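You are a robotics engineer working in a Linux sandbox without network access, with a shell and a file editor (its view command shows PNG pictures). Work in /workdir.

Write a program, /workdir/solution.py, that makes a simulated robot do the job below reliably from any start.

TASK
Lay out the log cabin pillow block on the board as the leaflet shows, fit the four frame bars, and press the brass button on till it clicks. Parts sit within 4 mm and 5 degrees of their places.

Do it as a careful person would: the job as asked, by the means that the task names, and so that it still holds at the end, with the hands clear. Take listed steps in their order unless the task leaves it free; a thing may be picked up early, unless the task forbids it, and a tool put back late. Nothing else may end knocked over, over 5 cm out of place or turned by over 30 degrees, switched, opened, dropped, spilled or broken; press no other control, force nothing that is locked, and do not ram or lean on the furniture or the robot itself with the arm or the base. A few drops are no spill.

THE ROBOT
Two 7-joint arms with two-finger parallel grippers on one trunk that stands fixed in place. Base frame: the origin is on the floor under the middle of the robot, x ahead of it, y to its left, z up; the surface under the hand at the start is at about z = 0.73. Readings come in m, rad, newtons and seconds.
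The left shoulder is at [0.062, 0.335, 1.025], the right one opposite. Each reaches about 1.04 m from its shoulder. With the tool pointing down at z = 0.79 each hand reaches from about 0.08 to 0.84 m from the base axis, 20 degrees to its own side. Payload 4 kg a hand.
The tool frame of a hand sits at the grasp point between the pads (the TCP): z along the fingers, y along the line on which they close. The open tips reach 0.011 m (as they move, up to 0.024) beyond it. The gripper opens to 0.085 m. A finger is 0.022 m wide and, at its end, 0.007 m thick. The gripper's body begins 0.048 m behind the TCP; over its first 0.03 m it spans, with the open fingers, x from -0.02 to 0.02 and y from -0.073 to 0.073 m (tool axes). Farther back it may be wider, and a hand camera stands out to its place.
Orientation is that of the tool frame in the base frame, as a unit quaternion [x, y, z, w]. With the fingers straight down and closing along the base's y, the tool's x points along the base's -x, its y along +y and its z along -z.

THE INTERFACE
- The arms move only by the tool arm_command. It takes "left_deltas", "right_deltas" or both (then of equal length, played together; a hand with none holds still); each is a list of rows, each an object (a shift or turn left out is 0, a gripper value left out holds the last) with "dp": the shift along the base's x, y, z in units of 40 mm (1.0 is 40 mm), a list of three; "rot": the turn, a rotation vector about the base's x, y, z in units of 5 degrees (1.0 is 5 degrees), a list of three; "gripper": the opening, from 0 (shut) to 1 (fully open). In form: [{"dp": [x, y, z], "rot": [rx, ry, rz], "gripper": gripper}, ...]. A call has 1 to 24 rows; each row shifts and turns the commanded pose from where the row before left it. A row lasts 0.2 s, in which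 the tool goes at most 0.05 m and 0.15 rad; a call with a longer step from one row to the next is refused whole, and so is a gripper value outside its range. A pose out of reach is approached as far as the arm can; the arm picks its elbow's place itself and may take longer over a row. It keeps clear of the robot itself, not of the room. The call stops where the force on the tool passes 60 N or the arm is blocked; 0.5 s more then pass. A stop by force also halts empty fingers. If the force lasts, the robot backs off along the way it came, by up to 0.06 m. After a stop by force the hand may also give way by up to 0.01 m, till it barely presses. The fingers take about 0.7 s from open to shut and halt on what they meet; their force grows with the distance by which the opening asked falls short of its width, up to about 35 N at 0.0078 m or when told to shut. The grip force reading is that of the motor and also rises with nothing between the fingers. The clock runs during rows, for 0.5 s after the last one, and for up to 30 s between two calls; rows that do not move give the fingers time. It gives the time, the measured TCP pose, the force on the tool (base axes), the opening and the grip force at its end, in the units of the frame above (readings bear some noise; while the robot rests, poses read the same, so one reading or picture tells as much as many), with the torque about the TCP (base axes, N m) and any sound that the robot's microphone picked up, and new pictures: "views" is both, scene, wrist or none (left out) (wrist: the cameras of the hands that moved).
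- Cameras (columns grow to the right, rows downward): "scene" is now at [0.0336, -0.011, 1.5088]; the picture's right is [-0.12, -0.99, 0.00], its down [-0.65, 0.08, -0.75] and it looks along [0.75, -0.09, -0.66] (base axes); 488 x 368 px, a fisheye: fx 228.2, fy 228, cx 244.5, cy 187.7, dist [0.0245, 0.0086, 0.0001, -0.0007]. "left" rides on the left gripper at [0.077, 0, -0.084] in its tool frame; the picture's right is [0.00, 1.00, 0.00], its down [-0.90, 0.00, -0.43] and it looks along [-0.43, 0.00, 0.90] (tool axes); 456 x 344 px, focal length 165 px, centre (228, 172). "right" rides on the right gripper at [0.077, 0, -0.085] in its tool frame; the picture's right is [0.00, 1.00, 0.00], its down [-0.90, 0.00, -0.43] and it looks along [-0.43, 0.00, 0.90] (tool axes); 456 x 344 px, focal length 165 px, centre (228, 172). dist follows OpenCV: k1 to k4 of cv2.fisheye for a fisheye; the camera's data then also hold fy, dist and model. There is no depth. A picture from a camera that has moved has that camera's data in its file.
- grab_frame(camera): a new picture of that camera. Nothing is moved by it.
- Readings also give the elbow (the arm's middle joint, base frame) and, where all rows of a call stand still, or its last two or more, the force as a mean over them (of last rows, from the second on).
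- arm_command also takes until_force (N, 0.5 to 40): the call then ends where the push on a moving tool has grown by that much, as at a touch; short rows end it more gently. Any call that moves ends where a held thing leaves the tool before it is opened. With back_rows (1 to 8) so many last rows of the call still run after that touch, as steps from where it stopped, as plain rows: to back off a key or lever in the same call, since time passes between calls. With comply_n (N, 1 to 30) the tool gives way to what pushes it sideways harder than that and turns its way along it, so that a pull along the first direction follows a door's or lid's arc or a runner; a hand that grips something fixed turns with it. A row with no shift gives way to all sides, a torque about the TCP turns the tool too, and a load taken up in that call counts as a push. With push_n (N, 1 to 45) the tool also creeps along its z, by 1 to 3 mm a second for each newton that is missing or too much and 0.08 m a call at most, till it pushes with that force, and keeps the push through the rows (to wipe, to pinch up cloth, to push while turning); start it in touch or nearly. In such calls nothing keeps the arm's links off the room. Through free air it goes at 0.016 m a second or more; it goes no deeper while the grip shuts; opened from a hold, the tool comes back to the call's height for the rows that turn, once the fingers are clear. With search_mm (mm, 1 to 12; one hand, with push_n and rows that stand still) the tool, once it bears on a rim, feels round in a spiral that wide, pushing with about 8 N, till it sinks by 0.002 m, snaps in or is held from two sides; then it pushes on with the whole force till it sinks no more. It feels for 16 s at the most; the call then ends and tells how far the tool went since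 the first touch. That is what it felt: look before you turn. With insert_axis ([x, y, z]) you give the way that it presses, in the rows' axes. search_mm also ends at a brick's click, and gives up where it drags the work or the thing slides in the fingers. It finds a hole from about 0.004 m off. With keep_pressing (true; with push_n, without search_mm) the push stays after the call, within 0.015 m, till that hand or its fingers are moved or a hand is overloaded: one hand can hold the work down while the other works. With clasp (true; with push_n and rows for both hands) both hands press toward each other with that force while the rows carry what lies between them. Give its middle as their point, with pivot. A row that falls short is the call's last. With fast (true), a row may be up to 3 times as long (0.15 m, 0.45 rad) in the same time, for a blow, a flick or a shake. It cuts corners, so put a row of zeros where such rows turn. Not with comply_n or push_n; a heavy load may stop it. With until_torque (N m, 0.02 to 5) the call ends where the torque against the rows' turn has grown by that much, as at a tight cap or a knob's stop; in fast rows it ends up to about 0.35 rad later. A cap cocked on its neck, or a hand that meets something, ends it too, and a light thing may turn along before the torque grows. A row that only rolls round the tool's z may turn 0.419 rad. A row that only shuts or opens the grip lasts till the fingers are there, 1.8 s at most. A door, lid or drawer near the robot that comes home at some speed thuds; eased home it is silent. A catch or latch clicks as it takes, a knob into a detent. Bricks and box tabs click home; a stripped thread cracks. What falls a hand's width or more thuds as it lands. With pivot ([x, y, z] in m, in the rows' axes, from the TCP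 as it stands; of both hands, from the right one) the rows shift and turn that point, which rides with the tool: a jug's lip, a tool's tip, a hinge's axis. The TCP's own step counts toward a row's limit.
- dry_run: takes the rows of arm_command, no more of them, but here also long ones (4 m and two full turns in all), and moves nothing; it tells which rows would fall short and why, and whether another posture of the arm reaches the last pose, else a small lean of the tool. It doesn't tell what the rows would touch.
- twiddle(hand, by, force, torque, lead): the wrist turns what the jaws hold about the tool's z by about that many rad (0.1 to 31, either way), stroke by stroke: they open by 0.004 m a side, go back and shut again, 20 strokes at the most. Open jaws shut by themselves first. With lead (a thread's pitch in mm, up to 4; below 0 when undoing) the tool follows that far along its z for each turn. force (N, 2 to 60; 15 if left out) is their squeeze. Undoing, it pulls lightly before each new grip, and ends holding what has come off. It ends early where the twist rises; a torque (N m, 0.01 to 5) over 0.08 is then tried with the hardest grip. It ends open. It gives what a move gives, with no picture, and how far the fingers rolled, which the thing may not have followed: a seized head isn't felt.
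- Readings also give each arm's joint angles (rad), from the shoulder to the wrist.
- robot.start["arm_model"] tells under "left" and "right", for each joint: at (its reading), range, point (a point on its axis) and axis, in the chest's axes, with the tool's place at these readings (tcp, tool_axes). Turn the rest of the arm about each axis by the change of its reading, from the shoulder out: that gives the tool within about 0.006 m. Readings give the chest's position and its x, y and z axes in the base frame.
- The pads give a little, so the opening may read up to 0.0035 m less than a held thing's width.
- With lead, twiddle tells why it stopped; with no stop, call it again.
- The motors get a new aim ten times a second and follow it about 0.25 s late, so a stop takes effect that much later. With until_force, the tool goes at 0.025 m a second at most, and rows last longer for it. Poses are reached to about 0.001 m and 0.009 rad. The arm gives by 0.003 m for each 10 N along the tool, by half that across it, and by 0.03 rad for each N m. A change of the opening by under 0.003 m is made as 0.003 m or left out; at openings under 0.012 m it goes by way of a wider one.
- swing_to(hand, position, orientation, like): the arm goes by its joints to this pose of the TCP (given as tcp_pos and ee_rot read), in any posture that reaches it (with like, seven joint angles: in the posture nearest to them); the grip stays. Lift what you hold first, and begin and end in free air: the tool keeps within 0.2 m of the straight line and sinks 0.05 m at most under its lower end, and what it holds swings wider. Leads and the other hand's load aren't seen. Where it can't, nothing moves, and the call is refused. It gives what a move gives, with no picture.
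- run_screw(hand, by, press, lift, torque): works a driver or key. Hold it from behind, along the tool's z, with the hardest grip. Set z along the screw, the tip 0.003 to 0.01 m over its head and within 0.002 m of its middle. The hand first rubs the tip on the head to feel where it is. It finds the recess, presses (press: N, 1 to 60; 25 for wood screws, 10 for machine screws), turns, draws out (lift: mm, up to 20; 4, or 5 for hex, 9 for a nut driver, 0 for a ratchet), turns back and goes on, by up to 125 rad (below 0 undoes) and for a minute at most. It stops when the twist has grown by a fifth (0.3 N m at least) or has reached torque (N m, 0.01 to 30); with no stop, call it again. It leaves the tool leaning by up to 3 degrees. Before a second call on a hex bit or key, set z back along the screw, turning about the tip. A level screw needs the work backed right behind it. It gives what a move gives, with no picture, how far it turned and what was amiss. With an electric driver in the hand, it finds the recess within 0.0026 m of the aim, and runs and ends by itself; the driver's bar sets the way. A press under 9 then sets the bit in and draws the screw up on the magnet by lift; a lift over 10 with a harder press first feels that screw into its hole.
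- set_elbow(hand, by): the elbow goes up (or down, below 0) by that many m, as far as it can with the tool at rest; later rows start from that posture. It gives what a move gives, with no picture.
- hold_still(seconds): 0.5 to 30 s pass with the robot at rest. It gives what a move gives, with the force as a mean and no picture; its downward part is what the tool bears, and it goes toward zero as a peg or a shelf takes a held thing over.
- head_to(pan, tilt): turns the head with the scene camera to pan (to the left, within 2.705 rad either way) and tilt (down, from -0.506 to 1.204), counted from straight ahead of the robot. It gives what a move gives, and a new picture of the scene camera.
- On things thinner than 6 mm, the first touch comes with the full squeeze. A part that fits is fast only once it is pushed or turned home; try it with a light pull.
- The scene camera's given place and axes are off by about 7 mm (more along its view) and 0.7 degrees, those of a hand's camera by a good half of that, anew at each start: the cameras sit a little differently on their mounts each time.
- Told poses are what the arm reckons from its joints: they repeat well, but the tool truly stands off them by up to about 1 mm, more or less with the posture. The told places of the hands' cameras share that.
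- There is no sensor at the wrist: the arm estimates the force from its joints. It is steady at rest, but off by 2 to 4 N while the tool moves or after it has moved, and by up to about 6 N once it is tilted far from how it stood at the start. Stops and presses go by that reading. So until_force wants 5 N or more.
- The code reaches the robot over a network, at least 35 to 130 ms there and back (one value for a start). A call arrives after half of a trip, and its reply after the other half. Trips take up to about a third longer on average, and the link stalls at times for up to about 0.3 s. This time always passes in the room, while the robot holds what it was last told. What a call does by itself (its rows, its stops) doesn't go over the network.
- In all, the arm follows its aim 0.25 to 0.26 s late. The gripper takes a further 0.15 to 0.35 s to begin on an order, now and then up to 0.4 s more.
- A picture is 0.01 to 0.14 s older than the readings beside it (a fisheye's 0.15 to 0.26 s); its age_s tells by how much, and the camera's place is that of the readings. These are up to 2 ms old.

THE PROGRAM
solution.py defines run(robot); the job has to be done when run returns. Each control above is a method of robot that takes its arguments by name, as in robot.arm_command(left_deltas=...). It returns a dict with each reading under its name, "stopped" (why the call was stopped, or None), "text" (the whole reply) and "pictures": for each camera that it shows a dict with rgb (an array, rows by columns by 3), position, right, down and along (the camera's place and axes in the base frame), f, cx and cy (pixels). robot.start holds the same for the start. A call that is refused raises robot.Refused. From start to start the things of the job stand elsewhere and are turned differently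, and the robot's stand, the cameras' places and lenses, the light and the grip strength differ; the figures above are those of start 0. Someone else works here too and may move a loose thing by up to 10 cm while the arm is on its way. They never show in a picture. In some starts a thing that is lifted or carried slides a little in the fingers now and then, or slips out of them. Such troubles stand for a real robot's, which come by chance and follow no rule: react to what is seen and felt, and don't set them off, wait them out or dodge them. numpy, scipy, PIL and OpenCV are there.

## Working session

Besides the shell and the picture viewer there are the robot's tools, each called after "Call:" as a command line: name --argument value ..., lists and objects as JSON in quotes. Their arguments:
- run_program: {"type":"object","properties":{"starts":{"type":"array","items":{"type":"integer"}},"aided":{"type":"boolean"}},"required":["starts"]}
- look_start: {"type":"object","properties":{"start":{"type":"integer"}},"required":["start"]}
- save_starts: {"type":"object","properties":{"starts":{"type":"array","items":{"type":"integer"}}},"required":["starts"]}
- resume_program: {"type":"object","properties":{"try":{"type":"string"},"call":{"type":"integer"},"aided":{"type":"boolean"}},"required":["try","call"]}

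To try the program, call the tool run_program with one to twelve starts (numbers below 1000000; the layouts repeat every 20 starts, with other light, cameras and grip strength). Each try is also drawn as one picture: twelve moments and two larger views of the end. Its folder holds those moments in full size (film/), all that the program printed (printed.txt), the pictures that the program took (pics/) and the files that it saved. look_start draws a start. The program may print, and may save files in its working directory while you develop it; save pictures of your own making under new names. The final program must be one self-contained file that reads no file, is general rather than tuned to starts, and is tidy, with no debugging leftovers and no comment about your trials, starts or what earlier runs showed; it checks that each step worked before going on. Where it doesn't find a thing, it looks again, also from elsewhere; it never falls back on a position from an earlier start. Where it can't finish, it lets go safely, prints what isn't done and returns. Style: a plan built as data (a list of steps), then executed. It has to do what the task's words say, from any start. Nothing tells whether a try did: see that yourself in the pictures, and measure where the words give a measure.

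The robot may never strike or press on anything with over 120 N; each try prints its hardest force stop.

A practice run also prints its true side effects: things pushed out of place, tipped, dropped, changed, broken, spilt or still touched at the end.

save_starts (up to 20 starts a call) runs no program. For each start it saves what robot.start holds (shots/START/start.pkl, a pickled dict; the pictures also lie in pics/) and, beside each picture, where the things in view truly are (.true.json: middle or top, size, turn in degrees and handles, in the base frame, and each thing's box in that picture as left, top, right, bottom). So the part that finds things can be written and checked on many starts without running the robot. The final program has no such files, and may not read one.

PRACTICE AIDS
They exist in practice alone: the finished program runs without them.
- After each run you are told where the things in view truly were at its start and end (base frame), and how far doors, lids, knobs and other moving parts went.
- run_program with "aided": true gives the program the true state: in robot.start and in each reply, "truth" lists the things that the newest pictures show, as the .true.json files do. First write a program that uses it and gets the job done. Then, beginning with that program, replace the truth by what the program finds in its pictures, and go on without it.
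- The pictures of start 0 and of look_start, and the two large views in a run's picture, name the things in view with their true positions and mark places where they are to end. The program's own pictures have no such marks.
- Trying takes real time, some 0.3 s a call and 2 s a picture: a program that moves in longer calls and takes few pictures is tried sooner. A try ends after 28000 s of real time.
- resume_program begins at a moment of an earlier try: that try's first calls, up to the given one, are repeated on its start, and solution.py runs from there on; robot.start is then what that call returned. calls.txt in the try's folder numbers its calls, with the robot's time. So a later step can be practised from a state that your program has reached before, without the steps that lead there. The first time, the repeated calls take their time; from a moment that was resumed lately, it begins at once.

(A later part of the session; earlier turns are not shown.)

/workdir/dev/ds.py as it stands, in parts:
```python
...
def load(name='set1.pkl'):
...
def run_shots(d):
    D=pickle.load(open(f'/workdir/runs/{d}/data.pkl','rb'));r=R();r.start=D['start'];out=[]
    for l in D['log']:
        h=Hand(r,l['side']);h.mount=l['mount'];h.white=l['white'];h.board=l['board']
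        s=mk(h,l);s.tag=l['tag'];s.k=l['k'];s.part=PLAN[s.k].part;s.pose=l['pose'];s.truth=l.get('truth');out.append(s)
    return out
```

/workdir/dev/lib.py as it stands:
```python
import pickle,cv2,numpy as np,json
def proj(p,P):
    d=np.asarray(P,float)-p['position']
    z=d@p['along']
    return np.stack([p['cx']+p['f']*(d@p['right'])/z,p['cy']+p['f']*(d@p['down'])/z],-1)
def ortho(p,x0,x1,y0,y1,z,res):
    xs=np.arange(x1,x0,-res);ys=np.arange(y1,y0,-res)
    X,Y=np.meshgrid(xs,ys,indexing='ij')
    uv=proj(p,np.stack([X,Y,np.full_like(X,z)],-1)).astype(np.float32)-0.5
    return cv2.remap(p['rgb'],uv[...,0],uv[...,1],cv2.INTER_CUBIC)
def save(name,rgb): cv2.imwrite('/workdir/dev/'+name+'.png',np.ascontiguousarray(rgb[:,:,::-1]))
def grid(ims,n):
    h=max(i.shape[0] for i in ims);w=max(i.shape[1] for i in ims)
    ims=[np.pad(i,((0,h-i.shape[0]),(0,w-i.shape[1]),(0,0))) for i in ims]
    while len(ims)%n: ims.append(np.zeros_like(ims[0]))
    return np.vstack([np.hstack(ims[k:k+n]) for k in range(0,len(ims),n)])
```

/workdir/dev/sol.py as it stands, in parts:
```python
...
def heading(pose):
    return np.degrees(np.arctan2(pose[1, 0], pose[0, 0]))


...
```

```bash
cd /workdir/runs/012_start2; cut -c1-190 notes.txt | sed -n '267,340p'
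```

```text
15 l t879 c449 board  [1.7, 0.8, 0.0] [0.0, -0.0, -0.3] ((0.55), (175.0)) #93
15 l t879 c449 held   [-0.1, -0.1, 0.7] [0.0, 0.7, -0.0] (([0.6, 1. ]), 0.97) #93
15 l t885 c455 low    [-0.0, -0.3, 0.6] [0.0, 0.2, -0.0] (None, [-1.4, -0.4, 0.9], 0.0199, [])
15 l t889 c458 view   [432.6, 56.1, 752.2] yaw 87.6 pitch -1.2 (([1. , 1. , 1. , 0.6]), 0.99) #94
15 l t889 c458 board  [-0.1, 1.0, 0.0] [0.0, -0.0, 0.7] ((0.66), (383.0)) #94
15 l t889 c458 seat   [-0.2, -0.1, -0.0] [0.0, 0.0, -0.6] (([1. , 1. , 1. , 0.7]), 0.99) #94
16 r t898 c460 view   [739.7, -279.1, 739.4] yaw 90.5 pitch 0.3 (([1. , 1. , 1. , 0.7]), 0.99) #95
16 r t900 c461 loose  [739.5, -279.0, 739.7] yaw 90.4 pitch 0.2 (([1. , 1. , 1. , 0.7]), 0.99) #96
16 r t900 c461 hover  [739.5, -278.9, 739.1] yaw 90.4 pitch -0.0 (([1. , 1. , 1. , 0.8]), 0.99) #96
16 r t904 c464 shut   [-1.4, -0.2, 9.5] [-0.3, 0.0, 0.0] (None, [-0.9, 1.3, 0.3], 0.0199, [])
16 r t910 c466 board  [0.0, 0.0, 0.0] [0.0, 0.0, 0.0] ((0.32), (99.0)) #97
16 r t910 c466 held   [-0.5, 0.1, 0.2] [-0.0, -0.1, -0.1] (([0.9, 1. ]), 0.76) #97
16 r t914 c472 low    [-0.2, 2.0, 0.6] [0.1, -0.1, 0.2] (None, [-4.1, 4.2, 14.4], 0.0199, [])
16 r t914 c472 TROUBLE the bar doesn't go onto its dowels None (None, [-4.1, 4.2, 14.4], 0.0199, [])
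16 r t928 c479 view   [742.2, -283.7, 738.8] yaw 90.4 pitch -0.4 (([1. , 1. , 1. , 0.8]), 0.99) #98
16 r t930 c480 loose  [742.1, -283.6, 738.7] yaw 90.3 pitch -0.4 (([1. , 1. , 1. , 0.8]), 0.99) #99
16 r t930 c480 hover  [742.1, -283.8, 739.0] yaw 90.3 pitch -0.0 (([1. , 1. , 1. , 0.8]), 0.99) #99
16 r t934 c483 shut   [-6.4, 1.2, 9.6] [-0.4, -0.6, 0.2] (None, [-1.1, 1.1, 5.0], 0.0199, [])
16 r t940 c485 board  [0.0, 0.0, 0.0] [0.0, 0.0, 0.0] ((0.09), (24.0)) #100
16 r t940 c485 held   [0.3, 0.2, 0.1] [-0.0, -0.1, 0.0] (([0.9, 1. ]), 0.74) #100
16 r t945 c491 low    [2.6, -0.2, 0.8] [-0.2, -0.5, -0.2] (None, [1.7, -13.5, 19.8], 0.0199, [])
16 r t945 c491 TROUBLE the bar doesn't go onto its dowels None (None, [1.7, -13.5, 19.8], 0.0199, [])
16 r t959 c498 view   [739.6, -272.7, 740.0] yaw 91.1 pitch 0.6 (([1. , 1. , 1. , 0.6]), 0.98) #101
16 r t960 c499 loose  [739.3, -272.6, 739.4] yaw 91.0 pitch 0.1 (([1. , 1. , 1. , 0.6]), 0.99) #102
16 r t960 c499 hover  [739.4, -272.6, 739.0] yaw 91.0 pitch -0.0 (([1. , 1. , 1. , 0.6]), 0.99) #102
16 r t964 c502 shut   [4.4, -1.7, 9.7] [0.0, -0.2, -0.8] (None, [0.7, 0.5, 3.6], 0.0199, [])
16 r t970 c504 board  [0.0, 0.0, 0.0] [0.0, 0.0, 0.0] ((0.13), (37.0)) #103
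16 r t970 c504 held   None (([0. , 0.8, 0.8]), 0.76) #103
16 r t975 c510 low    [1.5, 2.5, 0.4] [0.2, -0.3, -0.0] (None, [-3.9, 2.0, 18.3], 0.0199, [])
16 r t975 c510 TROUBLE the bar doesn't go onto its dowels None (None, [-3.9, 2.0, 18.3], 0.0199, [])
16 r t989 c517 view   [742.0, -275.3, 743.9] yaw 90.8 pitch -0.3 (([0.1, 1. , 1. , 0.3]), 0.99) #104
16 r t991 c518 loose  [741.9, -280.9, 739.8] yaw 90.8 pitch 0.3 (([1. , 1. , 1. , 0.6]), 0.99) #105
16 r t991 c518 hover  [741.9, -280.9, 739.0] yaw 90.8 pitch -0.0 (([1. , 1. , 1. , 0.5]), 0.99) #105
16 r t995 c521 shut   [0.5, 0.7, -0.1] [-0.1, 0.2, -0.1] (None, [1.2, 1.2, 0.8], 0.0199, [])
16 r t1001 c523 board  [0.0, 0.0, 0.0] [0.0, 0.0, 0.0] ((0.14), (56.0)) #106
16 r t1001 c523 held   None (([0. , 0.8, 0.9]), 0.8) #106
16 r t1004 c526 low    [0.2, -0.3, 10.3] [0.0, 0.0, 0.2] ("stopped in row 5 (right hand): the force on the tool changed by as much as was asked; the commanded pose now lies on the row's line
16 r t1004 c526 TROUBLE the bar doesn't go onto its dowels None ("stopped in row 5 (right hand): the force on the tool changed by as much as was asked; the commanded pose now lies on the row
16 r t1019 c533 view   [741.5, -281.7, 739.3] yaw 90.7 pitch 0.3 (([1. , 1. , 1. , 0.7]), 0.99) #107
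16 r t1020 c534 loose  [741.5, -281.7, 738.9] yaw 90.6 pitch 0.0 (([1. , 1. , 1. , 0.8]), 0.99) #108
16 r t1020 c534 hover  [741.5, -281.6, 739.0] yaw 90.6 pitch 0.0 (([1. , 1. , 1. , 0.8]), 0.99) #108
16 r t1024 c537 shut   [-1.1, -1.1, -0.0] [-0.1, 0.1, 0.2] (None, [0.7, -0.1, 1.5], 0.0199, [])
16 r t1031 c539 board  [0.0, 0.0, 0.0] [0.0, 0.0, 0.0] ((0.19), (60.0)) #109
16 r t1031 c539 held   [-0.2, 0.0, -0.1] [-0.0, 0.6, -0.2] (([0.9, 0.9]), 0.81) #109
16 r t1037 c545 low    [-0.1, -0.7, 10.3] [-0.2, -0.1, -0.1] ("stopped in row 5 (right hand): the force on the tool changed by as much as was asked; the commanded pose now lies on the row's 
16 r t1037 c545 TROUBLE the bar doesn't go onto its dowels None ("stopped in row 5 (right hand): the force on the tool changed by as much as was asked; the commanded pose now lies on the row
16 r t1051 c552 view   [742.4, -279.0, 739.4] yaw 91.0 pitch -0.1 (([1. , 1. , 1. , 0.6]), 0.99) #110
16 r t1052 c553 loose  [742.2, -279.1, 739.1] yaw 91.0 pitch -0.1 (([1. , 1. , 1. , 0.7]), 0.99) #111
16 r t1052 c553 hover  [742.1, -279.1, 739.0] yaw 91.0 pitch -0.0 (([1. , 1. , 1. , 0.7]), 0.99) #111
16 r t1056 c556 shut   [1.1, 0.2, -0.3] [0.0, -0.2, -0.2] (None, [0.8, 0.1, 0.9], 0.0199, [])
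16 r t1062 c558 board  [0.0, 0.0, 0.0] [0.0, 0.0, 0.0] ((0.14), (39.0)) #112
16 r t1062 c558 held   None (([0. , 0.8, 0.7]), 0.81) #112
16 r t1069 c564 low    [0.1, 0.5, 10.6] [-0.1, -0.1, -0.0] ("stopped in row 5 (right hand): the force on the tool changed by as much as was asked; the commanded pose now lies on the row's li
16 r t1069 c564 TROUBLE the bar doesn't go onto its dowels None ("stopped in row 5 (right hand): the force on the tool changed by as much as was asked; the commanded pose now lies on the row
16 r t1082 c571 view   [742.2, -280.3, 739.5] yaw 91.1 pitch 0.3 (([1. , 1. , 1. , 0.7]), 0.99) #113
16 r t1084 c572 loose  [742.2, -280.3, 739.3] yaw 91.1 pitch 0.1 (([1. , 1. , 1. , 0.8]), 0.99) #114
16 r t1084 c572 hover  [742.1, -280.3, 739.0] yaw 91.1 pitch -0.0 (([1. , 1. , 1. , 0.7]), 0.99) #114
16 r t1088 c575 shut   [-0.2, 0.1, -0.4] [0.0, -0.2, 0.1] (None, [0.8, 0.2, 0.1], 0.0199, [])
16 r t1094 c577 board  [0.0, 0.0, 0.0] [0.0, 0.0, 0.0] ((0.15), (51.0)) #115
16 r t1094 c577 held   [-0.1, 0.2, 0.0] [-0.0, 0.3, 0.1] (([0.9, 1. ]), 0.8) #115
16 r t1099 c582 low    [0.3, -1.0, 10.8] [-0.2, 0.0, -0.1] ("stopped in row 5 (right hand): the force on the tool changed by as much as was asked; the commanded pose now lies on the row's li
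16 r t1099 c582 TROUBLE the bar doesn't go onto its dowels None ("stopped in row 5 (right hand): the force on the tool changed by as much as was asked; the commanded pose now lies on the row
```

View /workdir/runs/012_start2/film.png

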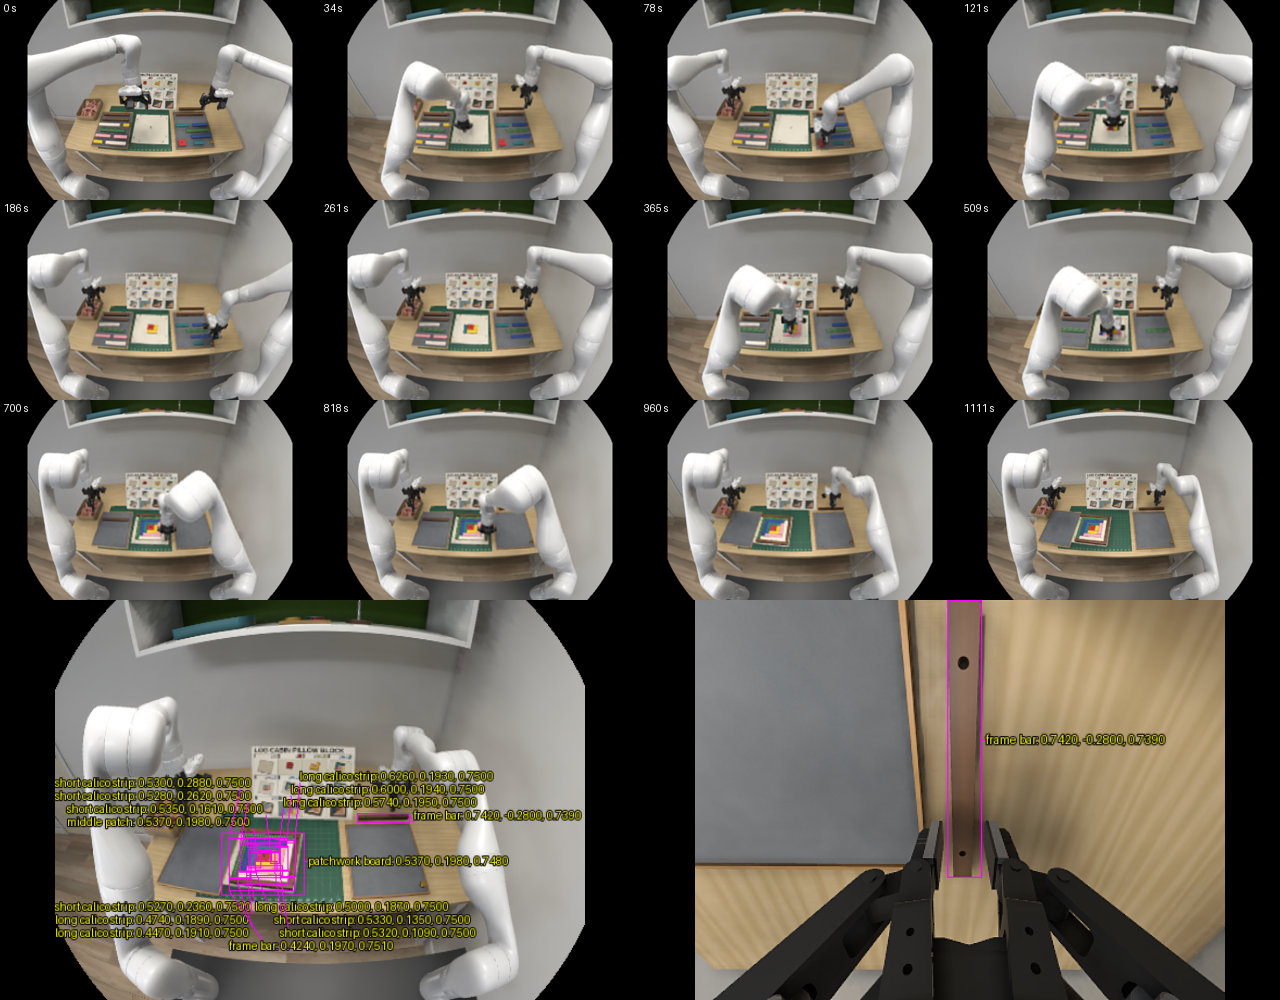

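```bash
cd /workdir/runs/012_start2; sed -n '459,474p' calls.txt | cut -c1-420; ls pics | sed -n '100,125p' | tr '\n' ' '
```

```text
459 893.5 s arm_command
460 898.3 s arm_command
461 899.6 s arm_command
462 900.6 s arm_command
463 902.4 s arm_command
464 903.8 s arm_command
465 904.7 s arm_command
466 909.5 s arm_command
467 910.7 s arm_command
468 911.5 s arm_command
469 912.2 s arm_command
470 913.0 s arm_command
471 913.8 s arm_command
472 914.5 s arm_command
473 915.6 s arm_command
474 920.2 s arm_command
170_right.png 175_right.json 175_right.png 176_right.json 176_right.png 178_left.json 178_left.png 179_left.json 179_left.png 184_left.json 184_left.png 190_left.json 190_left.png 197_left.json 197_left.png 198_left.json 198_left.png 200_left.json 200_left.png 201_left.json 201_left.png 206_left.json 206_left.png 212_left.json 212_left.png 213_left.json 
```

```bash
cd /workdir; cat src/[0-8]*.py > dev/sol.py; cd dev; cat > t1.py <<'E'
from ds import *
S=run_shots('012_start2')
for i in (95,96,97):
    s=S[i];print(i,s.tag,(s.tool[:3,3]*1000).round(1),heading(s.tool).round(1),s.tool[:3,2].round(3))
lib.save('t',lib.grid([cv2.resize(S[i].rgb.astype(np.uint8),None,fx=1.4,fy=1.4) for i in (94,95,96,97)],2))
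D=pickle.load(open('../runs/012_start2/data.pkl','rb'))
l=D['log'][97];print(l['held'].round(3),l['board'].round(3))
E
python3 t1.py
```

```text
95 view [ 738.1 -267.5  845.1] 90.4 [ 0.006 -0.    -1.   ]
96 loose [ 738.8 -280.1  794.2] 90.4 [ 0.006  0.    -1.   ]
97 board [534.8 176.6 788.6] -1.6 [ 0.003 -0.005 -1.   ]
[[ 1.     0.     0.     0.001]
 [ 0.    -1.     0.    -0.   ]
 [ 0.    -0.    -1.     0.015]
 [ 0.     0.     0.     1.   ]] [[ 0.999  0.034  0.     0.545]
 [-0.034  0.999  0.     0.061]
 [ 0.     0.     1.     0.742]
 [ 0.     0.     0.     1.   ]]
```

View /workdir/dev/t.png

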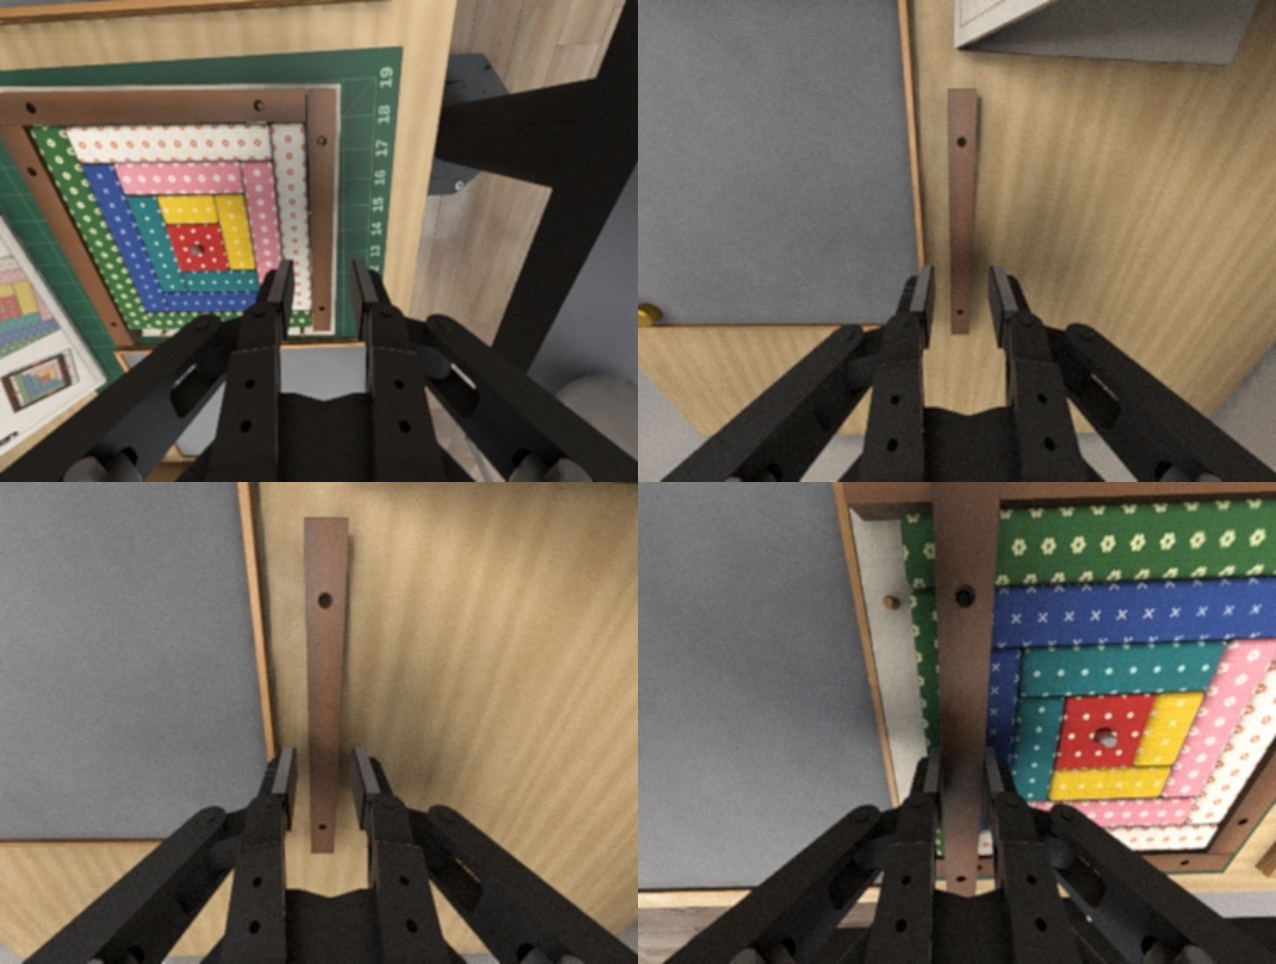

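```bash
cd /workdir; cat > solution.py <<'E'
def run(robot):
    print(robot.start["text"][:1500])
    print(list(robot.start.keys()))
E
grep -hE " moved | gone " runs/012*/notes.txt | cut -c1-120
```

```text
(no output)
```

Call:
resume_program --try "012_start2" --call 460

```text
start 2: the program ran to its end; ended at 898 s after 0 calls; force stops 0; side effects: none; picture: runs/013_start2/film.png
truly, at the start (base frame, m): patchwork board middle [0.546, 0.06, 0.748], turned -92.0 degrees; middle patch middle [0.419, -0.155, 0.745], turned -90.0 degrees; short calico strip middle [0.566, 0.247, 0.745], turned -90.0 degrees; long calico strip middle [0.41, 0.438, 0.745], turned -90.0 degrees; short calico strip middle [0.41, -0.27, 0.745], turned -90.0 degrees; long calico strip middle [0.566, -0.174, 0.745], turned -90.0 degrees; short calico strip middle [0.462, 0.274, 0.745], turned -90.0 degrees; long calico strip middle [0.462, 0.413, 0.745], turned -90.0 degrees; short calico strip middle [0.566, -0.313, 0.745], turned -90.0 degrees; long calico strip middle [0.462, -0.3, 0.745], turned -90.0 degrees; short calico strip middle [0.41, 0.3, 0.745], turned -90.0 degrees; long calico strip middle [0.566, 0.387, 0.745], turned -90.0 degrees; short calico strip middle [0.514, -0.28, 0.745], turned -90.0 degrees; long calico strip middle [0.514, 0.35, 0.745], turned -90.0 degrees; frame bar middle [0.618, 0.35, 0.746], turned -90.0 degrees; frame bar middle [0.739, -0.28, 0.739], turned -90.0 degrees
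truly, at the end (base frame, m): patchwork board middle [0.545, 0.061, 0.748], turned -92.0 degrees; middle patch middle [0.545, 0.061, 0.75], turned -91.0 degrees; short calico strip middle [0.545, 0.024, 0.75], turned -2.0 degrees; long calico strip middle [0.509, 0.049, 0.75], turned -91.0 degrees; short calico strip middle [0.534, 0.099, 0.75], turned 178.0 degrees; long calico strip middle [0.582, 0.06, 0.75], turned -92.0 degrees; short calico strip middle [0.543, -0.002, 0.75], turned -2.0 degrees; long calico strip middle [0.482, 0.05, 0.75], turned -92.0 degrees; short calico strip middle [0.534, 0.125, 0.75], turned 178.0 degrees; long calico strip middle [0.608, 0.059, 0.75], turned -92.0 degrees; short calico strip middle [0.543, -0.028, 0.75], turned -2.0 degrees; long calico strip middle [0.456, 0.051, 0.75], turned -92.0 degrees; short calico strip middle [0.536, 0.151, 0.75], turned 178.0 degrees; long calico strip middle [0.634, 0.057, 0.75], turned -92.0 degrees; frame bar middle [0.432, 0.056, 0.751], turned -92.0 degrees; frame bar middle [0.739, -0.28, 0.739], turned -90.0 degrees
clock: 898.3
left_tcp_pos: [0.5453, 0.3919, 1.0014]
left_ee_rot: [-0.707, 0.707, 0.003, -0.003]
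left_ft_force: [-0.3, -0.4, 1.5]
left_mean force: [-0.34, -0.49, 1.49]
left_moment: [0.0, 0.07, 0.08]
left_grip_width: 0.0851
left_grip_force: 0.0
left_joint angles: [0.386, 0.562, 0.871, 1.414, -0.426, 1.368, 2.065]
left_elbow: [0.274, 0.2509, 1.3781]
right_tcp_pos: [0.738, -0.2677, 0.8451]
right_ee_rot: [0.705, 0.71, 0.002, 0.002]
right_ft_force: [-0.1, 2.2, -0.5]
right_mean force: [0.04, 2.12, -0.47]
right_moment: [-0.34, 0.07, 0.23]
right_grip_width: 0.0297
right_grip_force: 0.1
right_joint angles: [0.127, 1.084, 0.122, 0.702, -0.11, 1.354, 1.531]
right_elbow: [0.4301, -0.2881, 1.221]
right joints allow a turn about the tool's z of: [4.887, -1.745]
chest position: [-0.0, 0.0002, 1.0248]
chest axes: [[1.0, 0.0, 0.0], [0.0, 1.0, 0.0], [0.0, 0.0, 1.0]]
head pan, tilt: [-0.017, 0.759]
['stopped', 'text', 'clock', 'left_tcp_pos', 'left_ee_rot', 'left_ft_force', 'left_mean force', 'left_moment', 'left_grip_width', 'left_grip_force', 'left_joint angles', 'left_elbow', 'right_tcp_pos', 'right_ee_rot', 'right_ft_force', 'right_mean force', 'right_moment', 'right_grip_width', 'right_grip_force', 'right_joint angles', 'right_elbow', "right joints allow a turn about the tool's z of", 'chest position', 'chest axes', 'head pan, tilt', 'pictures', 'arm_model']
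```

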